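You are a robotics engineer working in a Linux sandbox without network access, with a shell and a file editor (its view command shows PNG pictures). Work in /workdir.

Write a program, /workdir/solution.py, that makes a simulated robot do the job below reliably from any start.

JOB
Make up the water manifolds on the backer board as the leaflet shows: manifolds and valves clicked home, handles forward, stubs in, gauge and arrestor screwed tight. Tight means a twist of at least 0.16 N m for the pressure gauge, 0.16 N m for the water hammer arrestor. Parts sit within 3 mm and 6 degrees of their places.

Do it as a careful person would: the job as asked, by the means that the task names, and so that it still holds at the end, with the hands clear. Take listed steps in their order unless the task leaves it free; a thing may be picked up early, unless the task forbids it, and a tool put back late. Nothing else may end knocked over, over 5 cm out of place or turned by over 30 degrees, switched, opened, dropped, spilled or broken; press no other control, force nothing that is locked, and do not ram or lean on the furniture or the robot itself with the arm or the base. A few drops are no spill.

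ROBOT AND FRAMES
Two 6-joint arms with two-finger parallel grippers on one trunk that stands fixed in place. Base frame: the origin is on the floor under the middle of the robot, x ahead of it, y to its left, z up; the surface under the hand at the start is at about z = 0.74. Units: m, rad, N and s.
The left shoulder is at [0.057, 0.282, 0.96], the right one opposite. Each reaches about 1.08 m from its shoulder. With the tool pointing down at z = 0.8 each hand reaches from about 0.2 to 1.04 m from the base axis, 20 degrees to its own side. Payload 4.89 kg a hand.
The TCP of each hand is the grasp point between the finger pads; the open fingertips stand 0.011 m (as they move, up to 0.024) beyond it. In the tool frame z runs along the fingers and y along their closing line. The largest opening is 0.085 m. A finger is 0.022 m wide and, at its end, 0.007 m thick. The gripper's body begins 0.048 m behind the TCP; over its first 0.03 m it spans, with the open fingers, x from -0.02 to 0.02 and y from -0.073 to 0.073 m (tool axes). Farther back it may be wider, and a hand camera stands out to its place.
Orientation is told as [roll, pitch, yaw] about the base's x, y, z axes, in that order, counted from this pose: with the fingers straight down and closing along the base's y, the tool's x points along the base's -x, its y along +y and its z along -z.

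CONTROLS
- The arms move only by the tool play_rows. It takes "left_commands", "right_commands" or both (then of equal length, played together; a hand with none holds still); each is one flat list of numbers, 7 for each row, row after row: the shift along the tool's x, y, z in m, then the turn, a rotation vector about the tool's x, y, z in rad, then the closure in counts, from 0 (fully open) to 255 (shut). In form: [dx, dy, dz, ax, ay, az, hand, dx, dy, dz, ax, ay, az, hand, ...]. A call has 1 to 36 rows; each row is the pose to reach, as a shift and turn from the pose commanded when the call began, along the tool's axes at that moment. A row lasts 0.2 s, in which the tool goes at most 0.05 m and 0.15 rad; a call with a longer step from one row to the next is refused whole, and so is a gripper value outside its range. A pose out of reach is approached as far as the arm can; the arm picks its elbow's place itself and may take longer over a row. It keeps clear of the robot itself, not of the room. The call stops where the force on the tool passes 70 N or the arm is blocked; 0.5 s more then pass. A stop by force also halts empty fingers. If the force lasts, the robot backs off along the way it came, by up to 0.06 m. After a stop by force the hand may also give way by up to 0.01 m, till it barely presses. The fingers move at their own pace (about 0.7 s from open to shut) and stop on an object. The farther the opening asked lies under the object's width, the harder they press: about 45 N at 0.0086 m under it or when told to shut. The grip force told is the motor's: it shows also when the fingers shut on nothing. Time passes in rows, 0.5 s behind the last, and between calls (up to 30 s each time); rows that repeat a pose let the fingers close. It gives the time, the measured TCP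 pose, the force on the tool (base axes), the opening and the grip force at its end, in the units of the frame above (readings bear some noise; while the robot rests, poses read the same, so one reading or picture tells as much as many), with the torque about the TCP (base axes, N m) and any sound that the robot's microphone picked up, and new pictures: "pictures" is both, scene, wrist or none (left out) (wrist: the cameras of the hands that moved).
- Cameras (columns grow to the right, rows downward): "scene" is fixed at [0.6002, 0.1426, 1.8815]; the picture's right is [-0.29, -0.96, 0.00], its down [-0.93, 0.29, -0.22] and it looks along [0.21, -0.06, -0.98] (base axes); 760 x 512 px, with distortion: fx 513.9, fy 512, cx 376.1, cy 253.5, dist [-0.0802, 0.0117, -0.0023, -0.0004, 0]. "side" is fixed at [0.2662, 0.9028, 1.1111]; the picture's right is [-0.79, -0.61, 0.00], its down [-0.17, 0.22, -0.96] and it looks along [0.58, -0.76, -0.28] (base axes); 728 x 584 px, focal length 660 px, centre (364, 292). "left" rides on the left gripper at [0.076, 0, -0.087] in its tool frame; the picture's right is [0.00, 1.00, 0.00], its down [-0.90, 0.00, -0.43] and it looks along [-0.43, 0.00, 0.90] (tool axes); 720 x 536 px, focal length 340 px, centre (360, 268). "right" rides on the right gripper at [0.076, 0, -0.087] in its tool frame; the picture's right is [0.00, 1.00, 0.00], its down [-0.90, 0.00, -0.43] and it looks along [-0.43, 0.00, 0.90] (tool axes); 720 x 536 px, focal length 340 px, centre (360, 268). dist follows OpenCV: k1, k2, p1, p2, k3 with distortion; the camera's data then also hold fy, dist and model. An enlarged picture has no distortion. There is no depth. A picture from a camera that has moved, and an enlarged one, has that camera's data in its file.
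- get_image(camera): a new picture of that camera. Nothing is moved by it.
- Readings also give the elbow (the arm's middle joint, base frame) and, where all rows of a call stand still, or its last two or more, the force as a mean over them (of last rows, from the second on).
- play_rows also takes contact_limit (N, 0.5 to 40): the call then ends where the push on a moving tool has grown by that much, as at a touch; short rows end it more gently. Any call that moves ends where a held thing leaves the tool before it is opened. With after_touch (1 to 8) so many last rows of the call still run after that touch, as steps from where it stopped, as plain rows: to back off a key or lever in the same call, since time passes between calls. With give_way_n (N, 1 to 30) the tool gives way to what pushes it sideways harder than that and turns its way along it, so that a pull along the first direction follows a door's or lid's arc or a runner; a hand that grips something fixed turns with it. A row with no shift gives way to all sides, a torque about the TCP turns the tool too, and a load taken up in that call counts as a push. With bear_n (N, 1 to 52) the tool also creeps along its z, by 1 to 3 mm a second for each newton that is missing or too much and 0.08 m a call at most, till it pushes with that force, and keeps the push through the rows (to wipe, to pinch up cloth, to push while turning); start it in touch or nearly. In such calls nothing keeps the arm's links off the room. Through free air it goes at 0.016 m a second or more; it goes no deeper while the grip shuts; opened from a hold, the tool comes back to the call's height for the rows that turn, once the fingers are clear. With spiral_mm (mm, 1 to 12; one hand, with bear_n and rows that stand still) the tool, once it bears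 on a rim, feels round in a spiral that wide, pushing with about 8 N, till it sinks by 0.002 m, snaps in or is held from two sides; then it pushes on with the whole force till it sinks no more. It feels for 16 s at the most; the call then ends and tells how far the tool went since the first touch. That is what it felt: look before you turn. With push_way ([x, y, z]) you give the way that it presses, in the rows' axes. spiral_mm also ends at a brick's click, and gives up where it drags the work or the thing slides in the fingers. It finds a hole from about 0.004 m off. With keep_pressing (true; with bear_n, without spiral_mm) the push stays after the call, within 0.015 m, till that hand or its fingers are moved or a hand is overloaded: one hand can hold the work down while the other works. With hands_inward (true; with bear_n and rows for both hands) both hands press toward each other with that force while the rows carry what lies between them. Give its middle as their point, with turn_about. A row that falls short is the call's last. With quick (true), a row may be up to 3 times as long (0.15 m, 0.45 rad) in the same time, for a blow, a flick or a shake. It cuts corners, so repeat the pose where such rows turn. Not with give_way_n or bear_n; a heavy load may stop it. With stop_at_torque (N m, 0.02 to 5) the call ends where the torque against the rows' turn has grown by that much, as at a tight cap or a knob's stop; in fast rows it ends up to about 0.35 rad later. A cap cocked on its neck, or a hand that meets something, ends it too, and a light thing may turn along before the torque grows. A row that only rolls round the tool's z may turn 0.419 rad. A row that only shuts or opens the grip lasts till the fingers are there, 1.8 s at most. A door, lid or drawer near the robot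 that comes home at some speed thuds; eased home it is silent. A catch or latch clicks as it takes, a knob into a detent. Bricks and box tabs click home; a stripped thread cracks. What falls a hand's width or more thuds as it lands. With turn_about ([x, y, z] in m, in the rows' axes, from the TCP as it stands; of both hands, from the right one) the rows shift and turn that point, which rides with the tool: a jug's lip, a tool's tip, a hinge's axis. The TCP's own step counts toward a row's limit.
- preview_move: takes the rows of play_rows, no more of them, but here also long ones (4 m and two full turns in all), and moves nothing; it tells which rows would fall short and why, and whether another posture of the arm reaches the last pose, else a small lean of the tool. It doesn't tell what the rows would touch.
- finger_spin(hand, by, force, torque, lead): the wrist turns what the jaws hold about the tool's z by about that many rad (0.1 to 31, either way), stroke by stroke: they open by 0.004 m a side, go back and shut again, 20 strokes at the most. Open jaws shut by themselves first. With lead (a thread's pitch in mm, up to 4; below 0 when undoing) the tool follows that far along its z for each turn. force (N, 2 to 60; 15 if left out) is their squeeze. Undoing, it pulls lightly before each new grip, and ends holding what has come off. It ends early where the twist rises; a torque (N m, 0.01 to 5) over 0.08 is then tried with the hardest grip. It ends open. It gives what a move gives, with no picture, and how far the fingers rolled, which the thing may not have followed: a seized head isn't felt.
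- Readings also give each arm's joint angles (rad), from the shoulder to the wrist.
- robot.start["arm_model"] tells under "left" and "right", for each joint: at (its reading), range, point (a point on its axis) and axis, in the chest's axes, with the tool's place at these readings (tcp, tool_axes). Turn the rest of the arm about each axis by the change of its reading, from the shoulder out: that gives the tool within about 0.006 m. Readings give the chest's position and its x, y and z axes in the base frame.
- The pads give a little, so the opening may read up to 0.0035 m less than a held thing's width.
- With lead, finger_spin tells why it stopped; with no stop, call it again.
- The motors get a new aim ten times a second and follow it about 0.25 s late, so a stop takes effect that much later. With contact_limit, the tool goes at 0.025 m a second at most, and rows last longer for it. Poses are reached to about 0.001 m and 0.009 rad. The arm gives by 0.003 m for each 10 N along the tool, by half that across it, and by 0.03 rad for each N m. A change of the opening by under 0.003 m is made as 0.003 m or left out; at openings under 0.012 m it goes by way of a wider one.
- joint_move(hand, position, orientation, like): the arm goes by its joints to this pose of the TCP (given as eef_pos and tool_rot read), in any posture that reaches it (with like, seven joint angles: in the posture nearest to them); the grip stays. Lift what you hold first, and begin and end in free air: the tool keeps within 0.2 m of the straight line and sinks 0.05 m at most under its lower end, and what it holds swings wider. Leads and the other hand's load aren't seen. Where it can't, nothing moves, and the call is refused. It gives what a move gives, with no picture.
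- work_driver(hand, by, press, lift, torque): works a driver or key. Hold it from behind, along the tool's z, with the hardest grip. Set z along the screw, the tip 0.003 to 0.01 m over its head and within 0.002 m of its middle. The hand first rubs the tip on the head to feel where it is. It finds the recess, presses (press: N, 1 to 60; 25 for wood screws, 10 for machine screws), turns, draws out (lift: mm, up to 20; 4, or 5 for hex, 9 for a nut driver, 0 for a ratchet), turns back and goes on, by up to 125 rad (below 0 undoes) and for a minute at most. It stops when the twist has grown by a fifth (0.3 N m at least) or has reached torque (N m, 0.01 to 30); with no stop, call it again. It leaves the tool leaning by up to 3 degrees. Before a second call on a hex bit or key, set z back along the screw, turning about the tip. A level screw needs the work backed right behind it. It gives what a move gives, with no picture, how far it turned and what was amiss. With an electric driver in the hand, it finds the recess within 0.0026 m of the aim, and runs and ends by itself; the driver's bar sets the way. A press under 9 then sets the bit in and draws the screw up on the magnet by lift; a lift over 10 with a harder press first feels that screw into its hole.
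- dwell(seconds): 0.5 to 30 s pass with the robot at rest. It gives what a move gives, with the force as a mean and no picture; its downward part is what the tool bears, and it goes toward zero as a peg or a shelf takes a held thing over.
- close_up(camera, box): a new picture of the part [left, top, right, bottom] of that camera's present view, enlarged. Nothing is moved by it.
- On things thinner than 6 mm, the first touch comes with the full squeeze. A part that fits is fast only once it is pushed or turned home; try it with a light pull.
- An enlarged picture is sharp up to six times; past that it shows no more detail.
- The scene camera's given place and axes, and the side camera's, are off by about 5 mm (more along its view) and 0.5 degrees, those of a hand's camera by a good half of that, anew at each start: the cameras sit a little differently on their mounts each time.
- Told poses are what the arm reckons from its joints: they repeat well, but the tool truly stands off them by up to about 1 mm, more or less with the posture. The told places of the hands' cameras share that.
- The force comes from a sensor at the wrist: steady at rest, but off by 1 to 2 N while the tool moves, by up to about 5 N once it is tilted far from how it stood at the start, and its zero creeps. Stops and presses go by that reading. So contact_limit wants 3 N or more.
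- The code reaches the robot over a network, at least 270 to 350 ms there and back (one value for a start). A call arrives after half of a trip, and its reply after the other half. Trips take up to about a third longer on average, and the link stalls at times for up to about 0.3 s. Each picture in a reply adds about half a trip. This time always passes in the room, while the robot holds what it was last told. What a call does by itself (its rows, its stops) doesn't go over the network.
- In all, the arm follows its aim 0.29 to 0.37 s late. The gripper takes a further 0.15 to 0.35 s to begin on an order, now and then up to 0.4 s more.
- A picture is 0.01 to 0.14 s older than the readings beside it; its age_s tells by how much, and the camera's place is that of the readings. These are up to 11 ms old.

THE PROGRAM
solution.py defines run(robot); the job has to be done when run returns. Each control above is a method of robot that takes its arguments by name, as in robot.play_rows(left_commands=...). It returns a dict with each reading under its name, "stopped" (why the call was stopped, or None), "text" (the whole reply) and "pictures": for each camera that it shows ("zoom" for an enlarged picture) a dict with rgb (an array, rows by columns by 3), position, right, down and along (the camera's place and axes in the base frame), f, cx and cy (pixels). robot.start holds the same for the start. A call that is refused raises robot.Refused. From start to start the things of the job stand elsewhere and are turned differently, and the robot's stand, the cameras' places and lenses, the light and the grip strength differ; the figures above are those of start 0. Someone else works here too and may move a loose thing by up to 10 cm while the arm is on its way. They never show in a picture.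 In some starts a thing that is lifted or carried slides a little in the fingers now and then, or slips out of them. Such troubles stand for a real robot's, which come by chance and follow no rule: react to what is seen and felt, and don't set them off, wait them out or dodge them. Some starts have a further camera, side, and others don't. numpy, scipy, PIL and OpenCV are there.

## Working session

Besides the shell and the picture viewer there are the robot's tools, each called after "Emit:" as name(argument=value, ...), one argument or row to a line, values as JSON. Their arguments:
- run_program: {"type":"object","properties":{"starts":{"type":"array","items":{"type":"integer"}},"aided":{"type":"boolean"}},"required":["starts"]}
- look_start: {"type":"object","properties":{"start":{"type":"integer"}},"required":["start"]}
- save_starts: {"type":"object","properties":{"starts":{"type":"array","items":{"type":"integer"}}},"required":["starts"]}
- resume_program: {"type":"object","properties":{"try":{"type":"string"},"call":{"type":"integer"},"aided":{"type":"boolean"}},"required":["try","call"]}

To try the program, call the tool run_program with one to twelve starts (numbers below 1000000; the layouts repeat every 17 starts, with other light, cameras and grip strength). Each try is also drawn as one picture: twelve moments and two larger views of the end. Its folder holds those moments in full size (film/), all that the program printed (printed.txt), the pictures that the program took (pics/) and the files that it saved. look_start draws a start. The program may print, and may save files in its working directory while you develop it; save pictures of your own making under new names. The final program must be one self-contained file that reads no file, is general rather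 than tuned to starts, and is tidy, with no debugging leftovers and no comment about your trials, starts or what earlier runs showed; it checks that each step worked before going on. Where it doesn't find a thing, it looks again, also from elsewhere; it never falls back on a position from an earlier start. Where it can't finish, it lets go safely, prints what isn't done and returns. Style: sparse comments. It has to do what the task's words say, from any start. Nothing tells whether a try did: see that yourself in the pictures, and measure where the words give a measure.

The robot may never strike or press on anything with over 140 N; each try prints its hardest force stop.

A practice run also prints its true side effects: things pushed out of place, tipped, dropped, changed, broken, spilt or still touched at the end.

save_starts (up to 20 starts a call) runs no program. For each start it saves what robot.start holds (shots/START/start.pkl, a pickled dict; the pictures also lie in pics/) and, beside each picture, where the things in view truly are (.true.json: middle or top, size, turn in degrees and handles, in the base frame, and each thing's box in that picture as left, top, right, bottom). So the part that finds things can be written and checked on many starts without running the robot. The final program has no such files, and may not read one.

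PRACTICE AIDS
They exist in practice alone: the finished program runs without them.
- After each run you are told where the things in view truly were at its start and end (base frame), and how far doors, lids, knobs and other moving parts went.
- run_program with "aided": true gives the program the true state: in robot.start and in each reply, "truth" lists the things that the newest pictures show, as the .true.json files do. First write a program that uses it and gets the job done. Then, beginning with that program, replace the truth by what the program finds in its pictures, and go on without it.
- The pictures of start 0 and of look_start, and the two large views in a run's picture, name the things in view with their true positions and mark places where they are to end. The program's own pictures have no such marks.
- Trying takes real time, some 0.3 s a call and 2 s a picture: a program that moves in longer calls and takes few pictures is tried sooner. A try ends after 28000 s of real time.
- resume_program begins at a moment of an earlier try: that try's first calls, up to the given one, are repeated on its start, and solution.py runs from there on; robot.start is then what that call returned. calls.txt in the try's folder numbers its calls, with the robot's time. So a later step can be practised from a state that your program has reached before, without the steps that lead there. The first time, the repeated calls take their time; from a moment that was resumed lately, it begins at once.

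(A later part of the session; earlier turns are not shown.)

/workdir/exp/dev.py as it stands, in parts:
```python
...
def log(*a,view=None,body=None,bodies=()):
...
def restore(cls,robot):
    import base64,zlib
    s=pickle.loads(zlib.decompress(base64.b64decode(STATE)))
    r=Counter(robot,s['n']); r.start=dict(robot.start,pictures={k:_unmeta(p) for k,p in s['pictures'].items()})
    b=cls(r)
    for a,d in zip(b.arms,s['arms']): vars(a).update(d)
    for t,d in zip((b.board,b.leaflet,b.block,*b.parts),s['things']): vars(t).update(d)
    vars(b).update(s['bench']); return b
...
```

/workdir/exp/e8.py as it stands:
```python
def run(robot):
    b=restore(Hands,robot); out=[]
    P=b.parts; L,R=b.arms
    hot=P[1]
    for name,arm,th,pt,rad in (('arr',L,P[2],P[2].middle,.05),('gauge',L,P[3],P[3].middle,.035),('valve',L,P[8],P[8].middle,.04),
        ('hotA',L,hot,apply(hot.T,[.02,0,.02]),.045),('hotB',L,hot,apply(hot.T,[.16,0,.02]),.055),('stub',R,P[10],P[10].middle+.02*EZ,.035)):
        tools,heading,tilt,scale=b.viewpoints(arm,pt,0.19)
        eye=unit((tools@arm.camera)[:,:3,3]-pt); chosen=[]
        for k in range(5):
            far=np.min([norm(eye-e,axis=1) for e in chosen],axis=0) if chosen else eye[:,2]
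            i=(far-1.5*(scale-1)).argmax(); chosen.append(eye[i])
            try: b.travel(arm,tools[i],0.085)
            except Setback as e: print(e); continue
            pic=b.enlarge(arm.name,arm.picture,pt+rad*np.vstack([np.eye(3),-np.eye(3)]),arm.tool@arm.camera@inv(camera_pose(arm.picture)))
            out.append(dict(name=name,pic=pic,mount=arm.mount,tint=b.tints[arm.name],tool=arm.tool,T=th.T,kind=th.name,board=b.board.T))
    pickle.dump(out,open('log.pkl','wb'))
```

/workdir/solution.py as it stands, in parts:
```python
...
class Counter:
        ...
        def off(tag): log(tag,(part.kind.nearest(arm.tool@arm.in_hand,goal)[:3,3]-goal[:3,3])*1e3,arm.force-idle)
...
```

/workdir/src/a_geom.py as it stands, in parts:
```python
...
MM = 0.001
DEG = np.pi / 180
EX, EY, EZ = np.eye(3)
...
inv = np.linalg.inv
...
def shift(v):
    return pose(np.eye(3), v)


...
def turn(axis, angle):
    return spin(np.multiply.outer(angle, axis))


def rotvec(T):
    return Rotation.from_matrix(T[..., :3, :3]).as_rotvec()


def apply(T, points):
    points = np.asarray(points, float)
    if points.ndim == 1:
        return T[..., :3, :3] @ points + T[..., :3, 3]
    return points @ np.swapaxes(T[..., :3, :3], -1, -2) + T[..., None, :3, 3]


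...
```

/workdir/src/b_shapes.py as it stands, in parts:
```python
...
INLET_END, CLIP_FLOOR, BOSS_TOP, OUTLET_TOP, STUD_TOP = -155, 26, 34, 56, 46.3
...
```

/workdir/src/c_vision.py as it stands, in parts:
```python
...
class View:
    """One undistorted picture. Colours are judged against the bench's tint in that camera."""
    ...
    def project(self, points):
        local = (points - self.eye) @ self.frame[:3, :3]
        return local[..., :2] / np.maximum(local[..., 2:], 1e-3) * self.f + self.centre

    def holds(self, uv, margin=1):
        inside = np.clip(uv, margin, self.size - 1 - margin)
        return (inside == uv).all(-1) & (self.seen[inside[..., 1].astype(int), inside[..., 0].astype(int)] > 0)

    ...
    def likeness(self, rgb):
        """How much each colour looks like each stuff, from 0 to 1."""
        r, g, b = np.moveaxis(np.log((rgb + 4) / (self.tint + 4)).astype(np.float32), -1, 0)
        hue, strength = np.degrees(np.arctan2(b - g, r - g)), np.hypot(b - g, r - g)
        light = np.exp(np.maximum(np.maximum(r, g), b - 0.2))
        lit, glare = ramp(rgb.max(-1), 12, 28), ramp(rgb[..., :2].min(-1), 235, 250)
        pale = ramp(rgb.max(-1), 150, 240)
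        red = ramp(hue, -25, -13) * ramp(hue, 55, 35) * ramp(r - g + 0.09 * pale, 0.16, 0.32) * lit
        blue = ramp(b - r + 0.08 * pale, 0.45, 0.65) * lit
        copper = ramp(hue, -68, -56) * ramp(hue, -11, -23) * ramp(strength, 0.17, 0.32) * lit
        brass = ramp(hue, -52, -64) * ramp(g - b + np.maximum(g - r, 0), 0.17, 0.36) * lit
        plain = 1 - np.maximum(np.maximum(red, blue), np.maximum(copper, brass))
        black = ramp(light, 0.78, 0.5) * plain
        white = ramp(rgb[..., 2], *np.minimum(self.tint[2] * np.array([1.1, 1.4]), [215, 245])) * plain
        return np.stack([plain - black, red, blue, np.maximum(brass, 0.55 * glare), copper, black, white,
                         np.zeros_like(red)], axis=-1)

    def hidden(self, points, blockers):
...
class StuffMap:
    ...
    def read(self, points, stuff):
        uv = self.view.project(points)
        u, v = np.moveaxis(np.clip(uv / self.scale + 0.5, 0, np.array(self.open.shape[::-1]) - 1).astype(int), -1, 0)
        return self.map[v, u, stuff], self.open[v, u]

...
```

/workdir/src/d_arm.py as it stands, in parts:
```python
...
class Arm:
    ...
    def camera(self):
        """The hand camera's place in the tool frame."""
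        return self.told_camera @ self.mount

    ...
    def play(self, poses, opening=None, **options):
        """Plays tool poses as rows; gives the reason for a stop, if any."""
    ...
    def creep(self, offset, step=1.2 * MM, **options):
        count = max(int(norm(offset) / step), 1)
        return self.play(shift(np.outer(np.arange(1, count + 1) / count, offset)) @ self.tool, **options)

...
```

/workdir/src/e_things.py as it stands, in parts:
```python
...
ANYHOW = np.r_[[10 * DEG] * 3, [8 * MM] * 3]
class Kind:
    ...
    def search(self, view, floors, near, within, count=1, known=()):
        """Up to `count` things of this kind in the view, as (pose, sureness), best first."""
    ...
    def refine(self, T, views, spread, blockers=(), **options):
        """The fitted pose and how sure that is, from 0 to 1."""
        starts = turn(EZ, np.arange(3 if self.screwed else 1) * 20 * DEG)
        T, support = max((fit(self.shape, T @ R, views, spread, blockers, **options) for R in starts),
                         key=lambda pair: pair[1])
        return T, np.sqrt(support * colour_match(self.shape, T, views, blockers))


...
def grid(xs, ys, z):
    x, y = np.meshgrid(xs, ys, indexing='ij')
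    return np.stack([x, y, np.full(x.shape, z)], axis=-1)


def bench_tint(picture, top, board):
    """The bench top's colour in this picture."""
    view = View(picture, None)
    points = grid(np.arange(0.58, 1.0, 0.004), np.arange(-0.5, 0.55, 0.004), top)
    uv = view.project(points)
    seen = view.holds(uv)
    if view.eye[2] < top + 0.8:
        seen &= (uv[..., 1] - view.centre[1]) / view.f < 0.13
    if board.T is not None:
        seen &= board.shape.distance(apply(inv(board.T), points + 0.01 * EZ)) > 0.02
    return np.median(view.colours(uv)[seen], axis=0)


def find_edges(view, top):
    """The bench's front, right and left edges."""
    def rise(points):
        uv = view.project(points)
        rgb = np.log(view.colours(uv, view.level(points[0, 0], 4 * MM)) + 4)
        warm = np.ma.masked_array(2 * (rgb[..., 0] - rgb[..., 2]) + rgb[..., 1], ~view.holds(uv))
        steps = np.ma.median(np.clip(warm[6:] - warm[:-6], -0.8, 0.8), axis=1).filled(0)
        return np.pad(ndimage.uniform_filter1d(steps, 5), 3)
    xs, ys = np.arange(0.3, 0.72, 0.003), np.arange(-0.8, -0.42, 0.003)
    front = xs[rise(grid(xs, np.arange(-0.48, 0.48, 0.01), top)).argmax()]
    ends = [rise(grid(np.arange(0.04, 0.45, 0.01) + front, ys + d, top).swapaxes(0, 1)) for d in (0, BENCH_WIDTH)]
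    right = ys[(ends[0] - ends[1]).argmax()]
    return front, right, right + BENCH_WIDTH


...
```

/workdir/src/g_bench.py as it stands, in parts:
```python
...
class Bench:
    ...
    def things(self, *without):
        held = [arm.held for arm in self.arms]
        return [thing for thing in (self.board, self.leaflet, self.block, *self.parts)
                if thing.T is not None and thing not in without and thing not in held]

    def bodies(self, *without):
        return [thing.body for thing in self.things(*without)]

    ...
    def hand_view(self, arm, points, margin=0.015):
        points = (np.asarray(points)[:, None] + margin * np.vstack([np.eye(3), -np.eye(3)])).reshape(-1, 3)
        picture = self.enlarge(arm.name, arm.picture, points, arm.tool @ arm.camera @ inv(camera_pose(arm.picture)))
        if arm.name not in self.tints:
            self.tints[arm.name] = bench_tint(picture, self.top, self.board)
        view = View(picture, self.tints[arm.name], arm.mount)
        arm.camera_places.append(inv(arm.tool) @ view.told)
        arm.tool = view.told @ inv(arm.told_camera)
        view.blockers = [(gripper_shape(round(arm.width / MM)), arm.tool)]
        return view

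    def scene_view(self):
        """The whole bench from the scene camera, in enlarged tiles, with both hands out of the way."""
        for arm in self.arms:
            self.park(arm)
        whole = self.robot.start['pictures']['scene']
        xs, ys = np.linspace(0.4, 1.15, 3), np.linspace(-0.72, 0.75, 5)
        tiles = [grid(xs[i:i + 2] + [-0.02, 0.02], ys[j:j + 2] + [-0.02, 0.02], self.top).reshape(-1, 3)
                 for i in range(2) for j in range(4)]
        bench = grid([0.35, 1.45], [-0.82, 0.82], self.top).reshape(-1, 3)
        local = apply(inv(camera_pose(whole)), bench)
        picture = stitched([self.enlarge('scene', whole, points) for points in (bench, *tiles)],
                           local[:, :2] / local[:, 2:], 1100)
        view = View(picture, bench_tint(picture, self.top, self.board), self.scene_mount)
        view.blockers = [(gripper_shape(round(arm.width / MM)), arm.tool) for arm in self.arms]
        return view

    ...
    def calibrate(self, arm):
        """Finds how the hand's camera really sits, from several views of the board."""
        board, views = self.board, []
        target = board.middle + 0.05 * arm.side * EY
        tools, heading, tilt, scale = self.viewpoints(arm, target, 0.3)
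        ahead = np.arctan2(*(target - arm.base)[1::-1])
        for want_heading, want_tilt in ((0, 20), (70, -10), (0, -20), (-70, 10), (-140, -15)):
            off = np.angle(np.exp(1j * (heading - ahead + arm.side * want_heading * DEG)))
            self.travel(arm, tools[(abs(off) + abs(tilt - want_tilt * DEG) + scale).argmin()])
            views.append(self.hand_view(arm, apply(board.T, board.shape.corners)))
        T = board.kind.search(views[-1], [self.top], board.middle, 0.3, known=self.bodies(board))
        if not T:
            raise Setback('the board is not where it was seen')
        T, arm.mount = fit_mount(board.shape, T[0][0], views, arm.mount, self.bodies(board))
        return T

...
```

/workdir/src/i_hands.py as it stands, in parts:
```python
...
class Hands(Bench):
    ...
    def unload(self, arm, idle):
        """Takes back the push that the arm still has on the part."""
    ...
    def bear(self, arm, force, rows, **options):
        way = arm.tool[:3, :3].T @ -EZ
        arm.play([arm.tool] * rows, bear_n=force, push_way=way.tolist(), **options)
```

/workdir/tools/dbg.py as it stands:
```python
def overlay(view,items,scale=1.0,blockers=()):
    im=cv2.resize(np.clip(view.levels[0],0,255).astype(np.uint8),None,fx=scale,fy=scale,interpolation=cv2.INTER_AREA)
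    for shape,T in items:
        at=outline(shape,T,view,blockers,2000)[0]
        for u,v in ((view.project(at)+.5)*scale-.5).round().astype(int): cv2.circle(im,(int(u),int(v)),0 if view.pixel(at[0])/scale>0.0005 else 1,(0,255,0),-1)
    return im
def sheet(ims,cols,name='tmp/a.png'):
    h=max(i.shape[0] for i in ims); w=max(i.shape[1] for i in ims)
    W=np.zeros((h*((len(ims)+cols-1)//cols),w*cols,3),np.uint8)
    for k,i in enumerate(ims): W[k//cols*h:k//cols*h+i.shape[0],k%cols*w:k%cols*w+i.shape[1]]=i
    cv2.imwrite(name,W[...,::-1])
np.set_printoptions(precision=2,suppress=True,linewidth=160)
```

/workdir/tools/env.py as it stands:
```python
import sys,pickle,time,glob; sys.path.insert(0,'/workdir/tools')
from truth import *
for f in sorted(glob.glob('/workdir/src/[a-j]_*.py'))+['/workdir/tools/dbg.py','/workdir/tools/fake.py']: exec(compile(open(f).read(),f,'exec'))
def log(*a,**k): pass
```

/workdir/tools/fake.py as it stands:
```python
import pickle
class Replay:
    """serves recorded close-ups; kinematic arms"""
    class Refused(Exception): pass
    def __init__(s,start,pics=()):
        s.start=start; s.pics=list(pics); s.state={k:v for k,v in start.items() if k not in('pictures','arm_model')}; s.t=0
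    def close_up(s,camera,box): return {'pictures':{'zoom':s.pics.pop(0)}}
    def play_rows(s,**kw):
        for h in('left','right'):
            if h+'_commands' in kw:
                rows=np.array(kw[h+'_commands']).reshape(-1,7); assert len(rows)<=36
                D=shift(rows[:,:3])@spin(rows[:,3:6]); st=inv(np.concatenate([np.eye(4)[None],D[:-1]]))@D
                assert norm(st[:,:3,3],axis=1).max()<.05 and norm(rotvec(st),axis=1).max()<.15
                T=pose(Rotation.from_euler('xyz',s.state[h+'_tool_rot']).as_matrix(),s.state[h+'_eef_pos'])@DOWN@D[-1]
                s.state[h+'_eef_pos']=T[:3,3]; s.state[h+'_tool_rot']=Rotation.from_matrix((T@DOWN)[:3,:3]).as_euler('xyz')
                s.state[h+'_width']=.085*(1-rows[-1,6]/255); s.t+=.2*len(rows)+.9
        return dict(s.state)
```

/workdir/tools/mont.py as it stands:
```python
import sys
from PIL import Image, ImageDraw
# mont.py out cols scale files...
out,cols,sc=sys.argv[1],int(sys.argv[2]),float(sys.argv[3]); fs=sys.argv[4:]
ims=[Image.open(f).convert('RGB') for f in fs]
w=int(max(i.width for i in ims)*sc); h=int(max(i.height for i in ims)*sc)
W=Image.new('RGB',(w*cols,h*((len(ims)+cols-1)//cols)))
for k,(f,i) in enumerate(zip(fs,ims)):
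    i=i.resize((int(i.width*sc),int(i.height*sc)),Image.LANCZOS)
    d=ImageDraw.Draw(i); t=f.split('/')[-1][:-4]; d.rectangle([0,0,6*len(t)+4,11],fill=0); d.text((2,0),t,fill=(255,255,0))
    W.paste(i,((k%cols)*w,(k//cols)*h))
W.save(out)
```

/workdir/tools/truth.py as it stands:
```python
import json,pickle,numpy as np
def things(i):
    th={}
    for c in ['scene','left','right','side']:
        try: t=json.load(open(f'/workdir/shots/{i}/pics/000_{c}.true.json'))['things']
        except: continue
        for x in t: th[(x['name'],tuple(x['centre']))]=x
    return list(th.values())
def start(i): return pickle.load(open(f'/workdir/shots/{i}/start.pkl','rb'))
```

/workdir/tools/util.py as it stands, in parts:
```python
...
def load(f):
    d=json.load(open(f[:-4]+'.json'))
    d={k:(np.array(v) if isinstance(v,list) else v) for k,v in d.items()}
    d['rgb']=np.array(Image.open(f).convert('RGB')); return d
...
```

View /workdir/tmp/a.png

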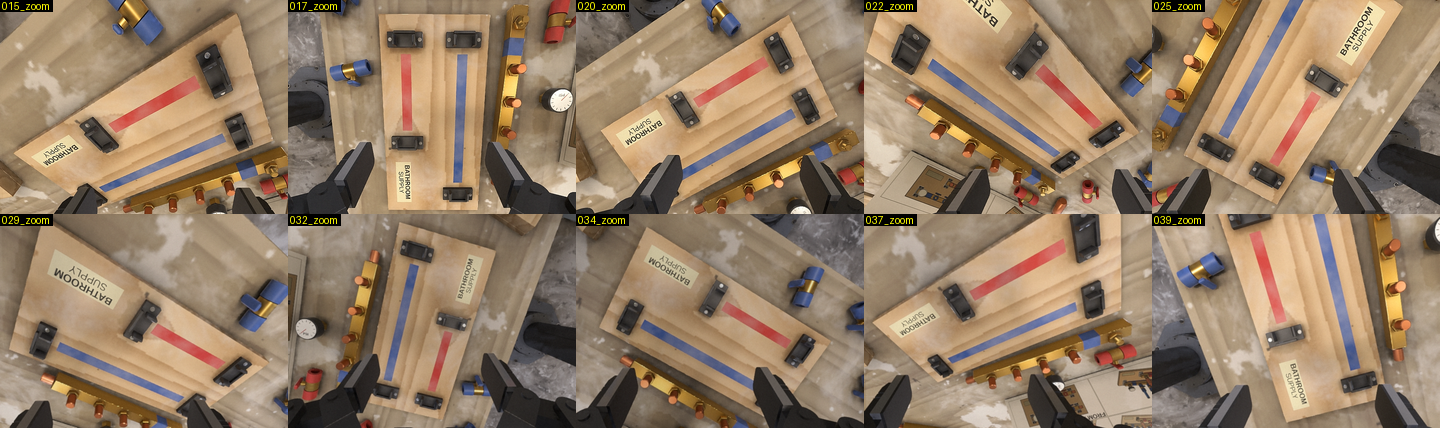

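```bash
cd /workdir; cat > tools/ed.py <<'E'
class F:
    def __init__(s,n):
        import glob; s.p=glob.glob(f'/workdir/src/{n}_*.py')[0] if len(n)==1 else '/workdir/'+n; s.s=open(s.p).read()
    def __call__(s,a,b):
        assert s.s.count(a)>=1,('missing',a); assert s.s.count(a)==1,('many',a); s.s=s.s.replace(a,b); open(s.p,'w').write(s.s); return s
    def cut(s,a,b,new):
        i=s.s.index(a); j=s.s.index(b,i+1) if b else len(s.s); s.s=s.s[:i]+new+s.s[j:]; open(s.p,'w').write(s.s); return s
E
python - <<'E'
exec(open('/workdir/tools/ed.py').read())
F('c')("np.maximum(brass, 0.55 * glare), copper, black, white,\n                         np.zeros_like(red)]","np.maximum(brass, 0.55 * glare), np.maximum(copper, 0.5 * red),\n                         black, white, np.zeros_like(red)]")
F('e').cut("def bench_tint","def find_edges",'''def bench_tint(views, top, bodies):
    """The bench top's colour in these views of one camera."""
    points, colours = grid(np.arange(0.6, 1.0, 0.006), np.arange(-0.5, 0.55, 0.006), top).reshape(-1, 3), []
    for view in views:
        seen = points[view.holds(view.project(points))]
        colours += [view.colours(view.project(seen[None]))[0][~view.hidden(seen, bodies)]] if len(seen) else []
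    return np.median(np.vstack(colours), axis=0)


''')
g=F('g')
g('''        if arm.name not in self.tints:
            self.tints[arm.name] = bench_tint(picture, self.top, self.board)
        view = View(picture, self.tints[arm.name], arm.mount)''','''        view = View(picture, self.tints.get(arm.name), arm.mount)''')
g('''        view = View(picture, bench_tint(picture, self.top, self.board), self.scene_mount)
''','''        view = View(picture, None, self.scene_mount)
        view.tint = bench_tint([view], self.top, self.bodies())
''')
g('''        T = board.kind.search(views[-1]''','''        self.tints[arm.name] = bench_tint(views, self.top, self.bodies())
        for view in views:
            view.tint = self.tints[arm.name]
        T = board.kind.search(views[-1]''')
F('exp/e7.py')("    P=b.parts\n","    P=b.parts; b.tints['left']=np.array([160.,138,109])\n")
E
./mk exp/e7.py runs/009_start5/state0110.pkl
```

```text
(no output)
```

Emit:
resume_program(
  try="009_start5",
  call=110,
)

```text
start 5: the program ran to its end; ended at 864 s after 217 calls; force stops 0; side effects: none; picture: runs/012_start5/film.png
truly, at the start (base frame, m): backer board middle [0.696, 0.043, 0.76], turned -90.0 degrees; pipe stub middle [0.574, -0.227, 0.797], turned 165.0 degrees; pipe stub middle [0.612, -0.294, 0.797], turned 165.0 degrees; pipe stub middle [0.546, -0.333, 0.797], turned 165.0 degrees; pipe stub middle [0.626, -0.241, 0.797], turned 165.0 degrees; pipe stub middle [0.56, -0.28, 0.797], turned 165.0 degrees; pipe stub middle [0.598, -0.347, 0.797], turned 165.0 degrees; cold manifold middle [0.831, 0.079, 0.768], turned 87.0 degrees; cold shutoff valve middle [0.682, 0.487, 0.755], turned -15.0 degrees; cold shutoff valve middle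 [0.646, 0.365, 0.755], turned 136.0 degrees; cold shutoff valve middle [0.547, 0.134, 0.755], turned 102.0 degrees; cold shutoff valve middle [0.544, 0.265, 0.755], turned 155.0 degrees; pressure gauge middle [0.914, 0.089, 0.761], turned -175.0 degrees; hot manifold middle [0.999, -0.341, 0.753], turned 41.0 degrees; hot shutoff valve middle [0.782, 0.325, 0.755], turned -40.0 degrees; hot shutoff valve middle [0.916, 0.222, 0.755], turned 176.0 degrees
truly, at the end (base frame, m): backer board middle [0.696, 0.045, 0.76], turned -90.0 degrees; pipe stub middle [0.746, -0.005, 0.889], turned 171.0 degrees; pipe stub middle [0.612, -0.294, 0.797], turned 165.0 degrees; pipe stub middle [0.746, 0.05, 0.889], turned -164.0 degrees; pipe stub middle [0.626, -0.241, 0.797], turned 165.0 degrees; pipe stub middle [0.56, -0.28, 0.797], turned 165.0 degrees; pipe stub middle [0.598, -0.347, 0.797], turned 165.0 degrees; cold manifold middle [0.746, 0.057, 0.794], turned -90.0 degrees; cold shutoff valve middle [0.682, 0.487, 0.755], turned -15.0 degrees; cold shutoff valve middle [0.739, 0.05, 0.833], turned -84.0 degrees; cold shutoff valve middle [0.547, 0.134, 0.755], turned 102.0 degrees; cold shutoff valve middle [0.739, -0.005, 0.833], turned -89.0 degrees; pressure gauge middle [0.746, -0.079, 0.822], turned 118.0 degrees; hot manifold middle [0.646, 0.111, 0.794], turned -90.0 degrees; hot shutoff valve middle [0.782, 0.325, 0.755], turned -40.0 degrees; hot shutoff valve middle [0.916, 0.222, 0.755], turned 176.0 degrees
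[ 0.09 -0.15  0.12] [38]
723 sight cold manifold 0.956 [ 2.86 -0.91 -0.07] 0.7678 [39]
726 in hand cold valve 0.915 [ 0.   -0.   -0.01] [-0.01 -0.02  0.02] [40]
726 sight cold manifold 0.938 [ 0.31 -0.1  -0.04] 0.117 [41]
728 over [ 0.29 -0.16 28.23] [0. 0. 0.] 
call 262
731 touch [-0.18 -0.87 17.33] [-0.3 -0.1  0.9] 
734 bear10 [-0.02 -0.89 16.53] [-1.51  0.34  7.25] 
737 bear20 [-0.41 -0.86  9.83] [-2.49  1.51 15.19] 
740 bear30 [-0.25 -0.88  8.33] [-5.23  3.1  27.  ] 
   > play_rows ['heard: snap']
743 bear38 [-0.21 -0.69  3.93] [-7.29  4.12 34.05] 
748 unl [-0.37 -0.6   3.93] [3.1 0.4 0.7] 
753 sight cold valve 0.8168 [0.18 0.8  4.32] 6.818 [42]
checkpoint 275
753 move cold stub right 0.02519 0.7165 True 
762 sight cold stub 0.9996 [-0.34  0.88 -0.08] 0.9064 [43]
767 down None (0.0008087 0.009119) [-0.7  0.5 -0.1] 
770 grip 0.0157 0.016 [-0.53  0.6  -0.01] 
771 lift 0.0157 [-0.3 -0.1 -0.9] 
775 in hand cold stub 0.988 [-0.01 -0.96  0.4 ] [-0.32  0.73  0.14] [44]
775 sight cold valve 0.8332 [-0.29  0.6   0.12] 0.09893 [45]
777 in hand cold stub 0.982 [-0.07  0.01  0.09] [ 0.09  0.04 -0.02] [46]
777 sight cold valve 0.8749 [ 0.13 -0.04  0.08] 0.07741 [47]
779 over [-0.03 -0.28 26.04] [0. 0. 0.] 
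call 288
785 touch [-0.05 -0.05  0.24] [0.7 0.8 1.1] 
788 bear10 [0.03 0.03 0.14] [-0.23  1.22 10.11] 
791 bear20 [0.2  0.29 0.04] [-1.27  0.68 19.69] 
794 bear30 [0.78 0.19 0.04] [-2.83  0.13 29.26] 
797 bear38 [ 1.12  0.42 -0.06] [-3.01 -0.21 37.49] 
802 unl [0.61 0.33 0.04] [1.2 0.7 0.9] 
807 sight cold stub 0.9864 [-0.01  0.24 -0.68] 0.742 [48]
checkpoint 301
807 move cold stub right 0.1277 0.5457 True 
811 sight cold stub 0.9777 [-1.41  0.62 -0.08] 1.245 [49]
816 down None (0.0003095 0.004785) [ 0.2 -0.2  0.3] 
819 grip 0.0157 0.016 [ 0.26 -0.08  0.24] 
821 lift 0.0157 [-0.4  0.4 -0.6] 
826 in hand cold stub 0.9877 [-1.13 -0.16  1.09] [ 0.08 -0.75 -0.43] [50]
826 sight cold valve 0.7613 [-1.27 -0.67  0.06] 0.06935 [51]
828 in hand cold stub 1 [-0.04  0.02  0.35] [-0.01  0.47  0.08] [52]
828 sight cold valve 0.7425 [0.06 0.11 0.06] 0.04572 [53]
831 over [ 0.13 -0.77 26.09] [0. 0. 0.] 
call 313
837 touch [ 0.22 -0.67 -1.11] [-0.5  0.7  0.7] 
840 bear10 [ 0.5  -0.43 -1.21] [-1.5   0.18  9.73] 
843 bear20 [ 0.69 -0.2  -1.3 ] [-2.07 -0.33 19.18] 
846 bear30 [ 1.32  0.54 -1.09] [-2.7  -1.01 28.95] 
848 bear38 [ 1.79  0.78 -1.19] [-3.68  0.11 37.41] 
854 unl [ 1.59  0.56 -1.09] [0.7 2.  1.4] 
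859 sight cold stub 0.9953 [ 0.75  0.93 -1.1 ] 1.125 [54]
checkpoint 326
```

```bash
cd /workdir; sed -n '1,/^723 /p' runs/012_start5/printed.txt | grep -v " down \| lift \| grip " | cut -c1-260
```

```text
233 move water hammer arrestor left 3.406 28.86 False 
243 sight water hammer arrestor 0.6424 [1.94 1.27 0.47] 20.02 [1]
258 in hand water hammer arrestor 0.8755 [ 1.15 -0.56 -2.06] [ 29.74  -1.14 -16.44] [2]
263 stand stopped in row 5 (left hand): the force on the tool changed by as much as was asked; the commanded pose now lies on the row's line, as far along as the tool got [0.45 1.01 1.94] [ 0.1 -4.1  1.8] 
   > play_rows ['left hand out of reach, approached as far as the arm can: row 2 (row 2: joint 3 at its end (1 is at the shoulder); short by 0.021 m and 0.0 rad)']
267 sight water hammer arrestor 0.821 [ 0.14 -0.5   0.31] 34.12 [3]
267 move water hammer arrestor left 0.02429 0.6587 True 
272 sight water hammer arrestor 0.8895 [0.41 0.59 0.3 ] 1.053 [4]
286 in hand water hammer arrestor 0.9053 [ 0.81 -0.51 -2.13] [ 0.11 -0.7   0.95] [5]
286 sight hot manifold 0.8848 [3.08 1.22 0.23] 0.3178 [6]
288 in hand water hammer arrestor 0.9106 [ 0.09  0.01 -0.08] [-0.01 -0.03  0.27] [7]
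288 sight hot manifold 0.9028 [ 0.06 -0.09  0.13] 0.1521 [8]
290 over [ 0.08  0.3  18.62] [0. 0. 0.] 
call 138
293 touch [-0.35  0.04  7.91] [-1.3 -0.5  1.4] 
296 bear [-0.34 -0.08  7.91] [-4.15 -0.04  7.08] 
299 unl [-0.33 -0.14  8.01] [ 0.3 -0.6  1.1] 
   > finger_spin ['fingers rolled: 6.283', 'strokes: 4']
330 spin [-2.01  0.54  6.63] [ 0.65 -0.78  1.18] 
330 seen 0.9514 [ 0.35 -0.14  6.1 ] 0.4528 [9]
   > finger_spin ['fingers rolled: 6.283', 'strokes: 4']
361 spin [-2.07  0.79  5.03] [ 0.75 -0.41  1.68] 
361 seen 0.9653 [ 0.39 -0.07  4.36] 0.4614 [10]
   > finger_spin ['fingers rolled: 5.603', 'strokes: 5', 'stopped: the twist at the wrist rose to the torque asked for']
401 spin [-1.16  0.7   4.64] [ 0.64 -0.23  1.55] 
401 seen 0.9325 [ 0.41 -0.03  2.71] 0.471 [11]
406 sight water hammer arrestor 0.8759 [-0.01 -0.08  2.29] 21.12 [12]
checkpoint 152
406 move pressure gauge right 1.59 29.83 False 
416 sight pressure gauge 0.9395 [-0.61  0.02 -0.57] 41.82 [13]
430 in hand pressure gauge 0.7603 [ 0.3  -0.59 -0.23] [-24.35   0.11 -42.38] [14]
435 stand stopped in row 7 (right hand): the force on the tool changed by as much as was asked; the commanded pose now lies on the row's line, as far along as the tool got [ 0.45 -0.23 -0.09] [-0.6  0.1  0.8] 
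440 sight pressure gauge 0.9492 [ 0.58  0.14 -0.2 ] 3.04 [15]
440 move pressure gauge right 0.01144 0.1823 True 
444 sight pressure gauge 0.9445 [ 0.19 -0.19 -0.14] 18.89 [16]
457 in hand pressure gauge 0.8268 [-0.17  0.08 -0.09] [  0.07   0.1  -40.25] [17]
457 sight cold manifold 0.8613 [-1.82  0.5  -0.1 ] 0.3425 [18]
459 in hand pressure gauge 0.9004 [0.01 0.05 0.01] [-0.    0.02 -0.2 ] [19]
459 sight cold manifold 0.7938 [ 0.62  0.26 -0.11] 0.159 [20]
462 over [-0.58 -0.72 19.44] [0. 0. 0.] 
call 180
465 touch [-0.28 -0.83  6.14] [0.2 0.1 0.9] 
468 bear [-0.28 -0.82  6.14] [-1.29 -2.87  7.99] 
470 unl [-0.28 -0.83  6.14] [0.9 0.6 1.3] 
   > finger_spin ['fingers rolled: 6.283', 'strokes: 4']
501 spin [ 0.59 -1.22  4.95] [0.88 0.05 0.55] 
501 seen 0.9045 [-0.19 -0.7   4.25] 0.2374 [21]
   > finger_spin ['fingers rolled: 6.283', 'strokes: 4']
534 spin [ 0.1  -1.05  3.14] [-0.08  0.21  0.21] 
534 seen 0.9061 [-0.29 -0.59  2.65] 0.2518 [22]
   > finger_spin ['fingers rolled: 5.445', 'strokes: 5', 'stopped: the twist at the wrist rose to the torque asked for']
576 spin [-0.2  -1.25  2.55] [-0.07  0.18  0.36] 
576 seen 0.932 [-0.04 -0.68  0.82] 0.2009 [23]
581 sight pressure gauge 0.9445 [-0.25 -0.73  0.49] 1.388 [24]
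checkpoint 194
581 move cold valve left 4.673 30.29 False 
590 sight cold valve 0.7699 [3.36 2.52 0.74] 1.143 [25]
607 in hand cold valve 0.8212 [ 2.35 -0.07 -2.52] [ 1.46  0.3  -0.37] [26]
611 stand stopped in row 4 (left hand): the force on the tool changed by as much as was asked; the commanded pose now lies on the row's line, as far along as the tool got [0.61 1.08 1.75] [ 0.2 -5.6  2. ] 
616 sight cold valve 0.8648 [ 0.07 -0.81  0.38] 0.4241 [27]
616 move cold valve right 0.1462 0.4075 True 
626 sight cold valve 0.8067 [-2.67  0.34 -0.24] 0.6847 [28]
644 in hand cold valve 0.8876 [-0.68  0.33  0.43] [ 0.02 -0.08  0.2 ] [29]
644 sight cold manifold 0.8996 [-2.43 -0.7   0.01] 0.6673 [30]
646 in hand cold valve 0.8869 [-0.05 -0.03  0.07] [0.01 0.05 0.21] [31]
646 sight cold manifold 0.9013 [-0.32  0.37 -0.05] 0.1313 [32]
648 over [ 0.78 -1.5  28.07] [0. 0. 0.] 
call 223
652 touch [ 0.28 -1.3  14.47] [ 0.3  0.  -0.5] 
655 bear10 [ 0.26 -1.23  7.77] [-2.26 -0.95  7.99] 
658 bear20 [ 0.51 -1.08  5.97] [-4.76 -2.21 19.18] 
   > play_rows ['heard: snap']
661 bear30 [ 0.5  -0.73  1.37] [-7.54 -3.82 28.  ] 
665 unl [ 0.35 -0.92  1.37] [1.1 2.1 3.1] 
670 sight cold valve 0.8214 [-0.21  0.01  1.06] 0.8702 [33]
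checkpoint 234
670 move cold valve left 3.454 30.63 False 
679 sight cold valve 0.7838 [3.89 2.47 0.65] 0.6432 [34]
695 in hand cold valve 0.8364 [ 2.78 -0.22 -2.98] [ 0.63  0.6  -1.11] [35]
699 stand stopped in row 5 (left hand): the force on the tool changed by as much as was asked; the commanded pose now lies on the row's line, as far along as the tool got [0.91 0.18 1.57] [ 0.5 -0.3  2.1] 
704 sight cold valve 0.8799 [-1.07 -0.16  0.49] 0.4417 [36]
704 move cold valve left 0.08984 0.4416 True 
708 sight cold valve 0.8293 [1.25 0.45 0.49] 0.7182 [37]
723 in hand cold valve 0.894 [ 1.13  0.25 -1.25] [ 0.09 -0.15  0.12] [38]
```

```bash
cd /workdir
python tools/mont.py tmp/a.png 4 0.62 runs/012_start5/v0{12,24,31,33,37,40,42,52}.jpg
```

```text
(no output)
```

View /workdir/tmp/a.png

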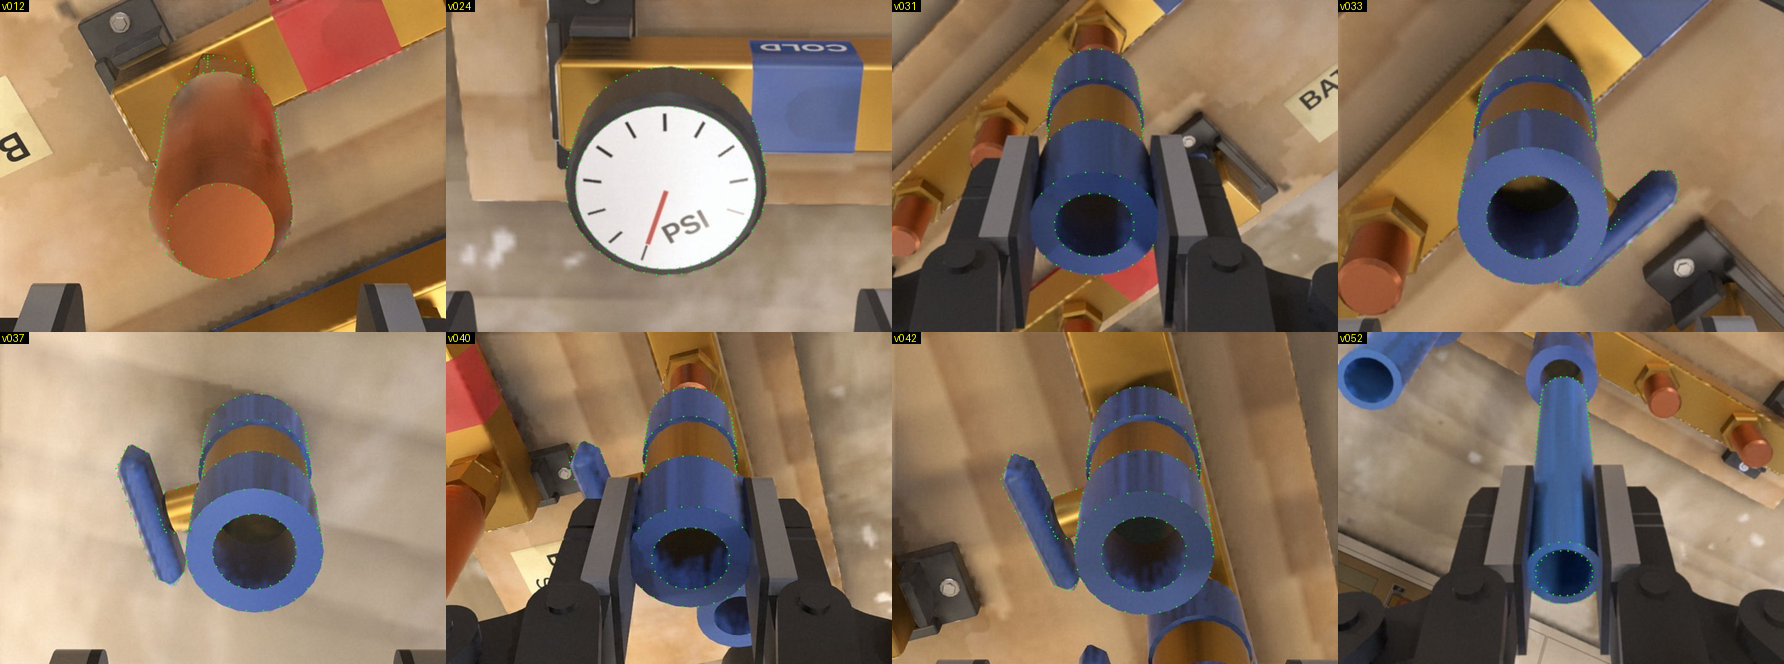

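```bash
cd /workdir; cat > exp/e9.py <<'E'

def run(robot):
    b=restore(Hands,robot); P=b.parts; arm=b.arms[0]; arm.opening=0
    part=P[5]; goal=b.board.T@shift(np.array([INLET_END+150,50,26+66])*MM)
    arm.held=part; arm.in_hand=inv(arm.tool)@shift(28*MM*EZ)@goal
    idle=arm.force
    def off(tag):
        v=b.hand_view(arm,apply(arm.tool@arm.in_hand,part.shape.corners))
        T,s=part.kind.refine(arm.tool@arm.in_hand,[v],ANYHOW); T,s=part.kind.refine(T,[v],ANYHOW); d=(inv(arm.tool)@T-arm.in_hand)[:3,3]*1e3; arm.in_hand=inv(arm.tool)@T
        log(tag,s,(T[:3,3]-goal[:3,3])*1e3,rotvec(T@inv(goal))/DEG,'slid',d,'F',arm.force-idle,arm.reply['left_ft_torque'],'tool',arm.reply['left_tool_rot'])
    off('over')
    arm.creep(-32*MM*EZ,contact_limit=5); off('touch')
    for f in (10,15,20,25,30,34,38):
        b.bear(arm,f,10); off(f'bear{f}')
        if 'heard' in arm.reply: break
    b.unload(arm,idle); off('unl')
    for k in range(4):
        arm.play([arm.tool@turn(EZ,1*DEG*(j+1)) for j in range(3)]); off('twist')
E
./mk exp/e9.py runs/012_start5/state0234.pkl
```

```text
(no output)
```

Emit:
resume_program(
  try="012_start5",
  call=262,
)

```text
start 5: the program ran to its end; ended at 772 s after 30 calls; force stops 0; side effects: pex cold valve1 is still touched; picture: runs/013_start5/film.png
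truly, at the start (base frame, m): backer board middle [0.696, 0.043, 0.76], turned -90.0 degrees; pipe stub middle [0.574, -0.227, 0.797], turned 165.0 degrees; pipe stub middle [0.612, -0.294, 0.797], turned 165.0 degrees; pipe stub middle [0.546, -0.333, 0.797], turned 165.0 degrees; pipe stub middle [0.626, -0.241, 0.797], turned 165.0 degrees; pipe stub middle [0.56, -0.28, 0.797], turned 165.0 degrees; pipe stub middle [0.598, -0.347, 0.797], turned 165.0 degrees; cold manifold middle [0.831, 0.079, 0.768], turned 87.0 degrees; cold shutoff valve middle [0.682, 0.487, 0.755], turned -15.0 degrees; cold shutoff valve middle [0.646, 0.365, 0.755], turned 136.0 degrees; cold shutoff valve middle [0.547, 0.134, 0.755], turned 102.0 degrees; cold shutoff valve middle [0.544, 0.265, 0.755], turned 155.0 degrees; pressure gauge middle [0.914, 0.089, 0.761], turned -175.0 degrees; hot manifold middle [0.999, -0.341, 0.753], turned 41.0 degrees; hot shutoff valve middle [0.782, 0.325, 0.755], turned -40.0 degrees; hot shutoff valve middle [0.916, 0.222, 0.755], turned 176.0 degrees
truly, at the end (base frame, m): backer board middle [0.696, 0.045, 0.76], turned -90.0 degrees; pipe stub middle [0.574, -0.227, 0.797], turned 165.0 degrees; pipe stub middle [0.612, -0.294, 0.797], turned 165.0 degrees; pipe stub middle [0.546, -0.333, 0.797], turned 165.0 degrees; pipe stub middle [0.626, -0.241, 0.797], turned 165.0 degrees; pipe stub middle [0.56, -0.28, 0.797], turned 165.0 degrees; pipe stub middle [0.598, -0.347, 0.797], turned 165.0 degrees; cold manifold middle [0.746, 0.056, 0.794], turned -90.0 degrees; cold shutoff valve middle [0.682, 0.487, 0.755], turned -15.0 degrees; cold shutoff valve middle [0.746, 0.056, 0.854], turned -98.0 degrees; cold shutoff valve middle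 [0.547, 0.134, 0.755], turned 102.0 degrees; cold shutoff valve middle [0.93, -0.095, 0.755], turned -177.0 degrees; pressure gauge middle [0.746, -0.08, 0.822], turned 123.0 degrees; hot manifold middle [0.645, 0.111, 0.794], turned -90.0 degrees; hot shutoff valve middle [0.782, 0.325, 0.755], turned -40.0 degrees; hot shutoff valve middle [0.916, 0.222, 0.755], turned 176.0 degrees
729 over 0.4396 [ 5.19  0.73 30.51] [-4.78  0.02 -0.77] slid [ 2.13  4.73 -2.59] F [0. 0. 0.] [0.17, -0.01, 0.03] tool [-0.007, 0.005, -1.85] 
731 touch 0.8713 [ 7.04  5.8  25.13] [-0.23 -0.04  2.38] slid [5.31 0.5  4.6 ] F [ 0.7 -0.2  1. ] [0.22, 0.05, 0.03] tool [-0.009, 0.005, -1.85] 
735 bear10 0.8698 [ 7.1   5.75 25.15] [-0.18 -0.08  2.53] slid [-0.03 -0.02  0.04] F [-0.88  0.44  8.07] [0.24, 0.13, 0.04] tool [-0.007, 0.007, -1.85] 
738 bear15 0.8713 [ 7.14  5.78 25.17] [-0.2  -0.07  2.56] slid [ 0.03 -0.02 -0.03] F [-2.    0.97 13.55] [0.26, 0.18, 0.03] tool [-0.007, 0.007, -1.85] 
742 bear20 0.8646 [ 7.25  5.7  25.14] [-0.2  -0.05  2.55] slid [-0.01 -0.01  0.02] F [-2.92  1.43 18.29] [0.3, 0.19, 0.03] tool [-0.007, 0.007, -1.85] 
745 bear25 0.8698 [ 7.3   5.73 25.13] [-0.2  -0.06  2.57] slid [ 0.02 -0.01 -0.  ] F [-3.77  1.84 23.06] [0.3, 0.31, 0.04] tool [-0.007, 0.007, -1.85] 
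749 bear30 0.8662 [ 7.42  5.55 25.2 ] [-0.18  0.02  2.71] slid [-0.05 -0.05 -0.02] F [-4.18  2.24 28.59] [0.36, 0.39, 0.03] tool [-0.005, 0.009, -1.85] 
752 bear34 0.8693 [ 7.35  5.67 25.18] [-0.11 -0.2   2.76] slid [-0.03 -0.06 -0.06] F [-3.64  2.11 32.21] [0.39, 0.37, 0.03] tool [0.002, 0.012, -1.85] 
756 bear38 0.8728 [ 7.5   5.75 25.12] [-0.25 -0.02  2.88] slid [-0.02 -0.05 -0.06] F [-2.76  0.86 36.29] [0.37, 0.42, 0.04] tool [0.005, 0.011, -1.85] 
762 unl 0.8787 [ 7.24  5.9  25.09] [-0.33  0.29  2.91] slid [0.01 0.02 0.  ] F [1.5 0.5 1.5] [0.13, 0.07, 0.04] tool [0.0, 0.009, -1.85] 
764 twist 0.8807 [ 7.66  5.66 25.16] [-0.31  0.29  0.1 ] slid [-0.01  0.    0.04] F [-0.3 -0.1  1.1] [0.22, -0.05, 0.02] tool [0.0, 0.009, -1.899] 
767 twist 0.8807 [ 7.9   5.52 25.45] [-0.28  0.3  -3.13] slid [ 0.01 -0.02 -0.04] F [-0.4  0.7  1.3] [0.13, -0.09, 0.03] tool [0.0, 0.009, -1.955] 
769 twist 0.8767 [ 8.27  5.33 25.01] [-0.39  0.85 -6.34] slid [ 0.01 -0.    0.01] F [-0.2  0.2  1.2] [0.11, -0.03, 0.03] tool [-0.009, 0.004, -2.01] 
771 twist 0.8843 [ 8.81  5.22 25.07] [-0.31  0.68 -8.99] slid [ 0.01 -0.01 -0.04] F [0.2 0.3 1.4] [0.18, 0.13, 0.03] tool [-0.005, 0.005, -2.058]
```

```bash
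cd /workdir; grep " grip " runs/012_start5/printed.txt | cut -d' ' -f3,4 | tr '\n' ';'; cat > tmp/t9.py <<'E'
exec(open('tools/env.py').read())
def tiles(run,s):
    L=pickle.load(open(f'runs/{run}_start{s}/log.pkl','rb'))
    return [l[3] for l in L if l[0]=='tile'] if run=='004' else [p[1] for p in L['pics']]
ims=[]
for run,s in (('004',0),('006',8),('004',12)):
    b=Bench(Replay(start(s),tiles(run,s))); v=b.scene_view(); print(v.tint)
    for nm,r in (('pressure gauge',40),('backer board',230)):
        if r>100 and s!=12: continue
        g=[t for t in things(s) if t['name']==nm][0]; u,w=v.project(np.array(g['centre'])).astype(int)
        c=v.levels[0][max(w-r,0):w+r,u-r:u+r]; like=v.likeness(c)
        pal=np.array([[90,90,60],[255,0,0],[0,0,255],[255,220,0],[255,120,40],[0,0,0],[255,255,255],[0,0,0]],float)
        ims+=[cv2.resize(x.clip(0,255).astype(np.uint8),(380,380),interpolation=cv2.INTER_NEAREST) for x in (c,like@pal)]
        if r<100: print(c[r-5:r+5,r-5:r+5].mean((0,1)),c[r,r-26:r-14,1].round())
sheet(ims,4)
E
python tmp/t9.py
```

```text
0.028 0.028;0.028 0.028;0.0428 0.043;0.0428 0.043;0.0255 0.027;0.0269 0.027;0.0255 0.027;0.026 0.027;0.0157 0.016;0.0157 0.016;[168.33 139.74 106.  ]
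[226.27 210.39 192.97] [223. 223. 223. 223. 223. 222. 223. 223. 223. 223. 222. 204.]
[166.02 152.81 122.27]
[231.08 238.39 233.05] [114. 115. 115. 114. 114. 115. 114. 113. 111. 107. 102.  97.]
[254.1  232.5  179.46]
[237.51 235.69 232.21] [228. 232. 229. 224. 222. 222. 223. 223. 213. 186. 155. 133.]
```

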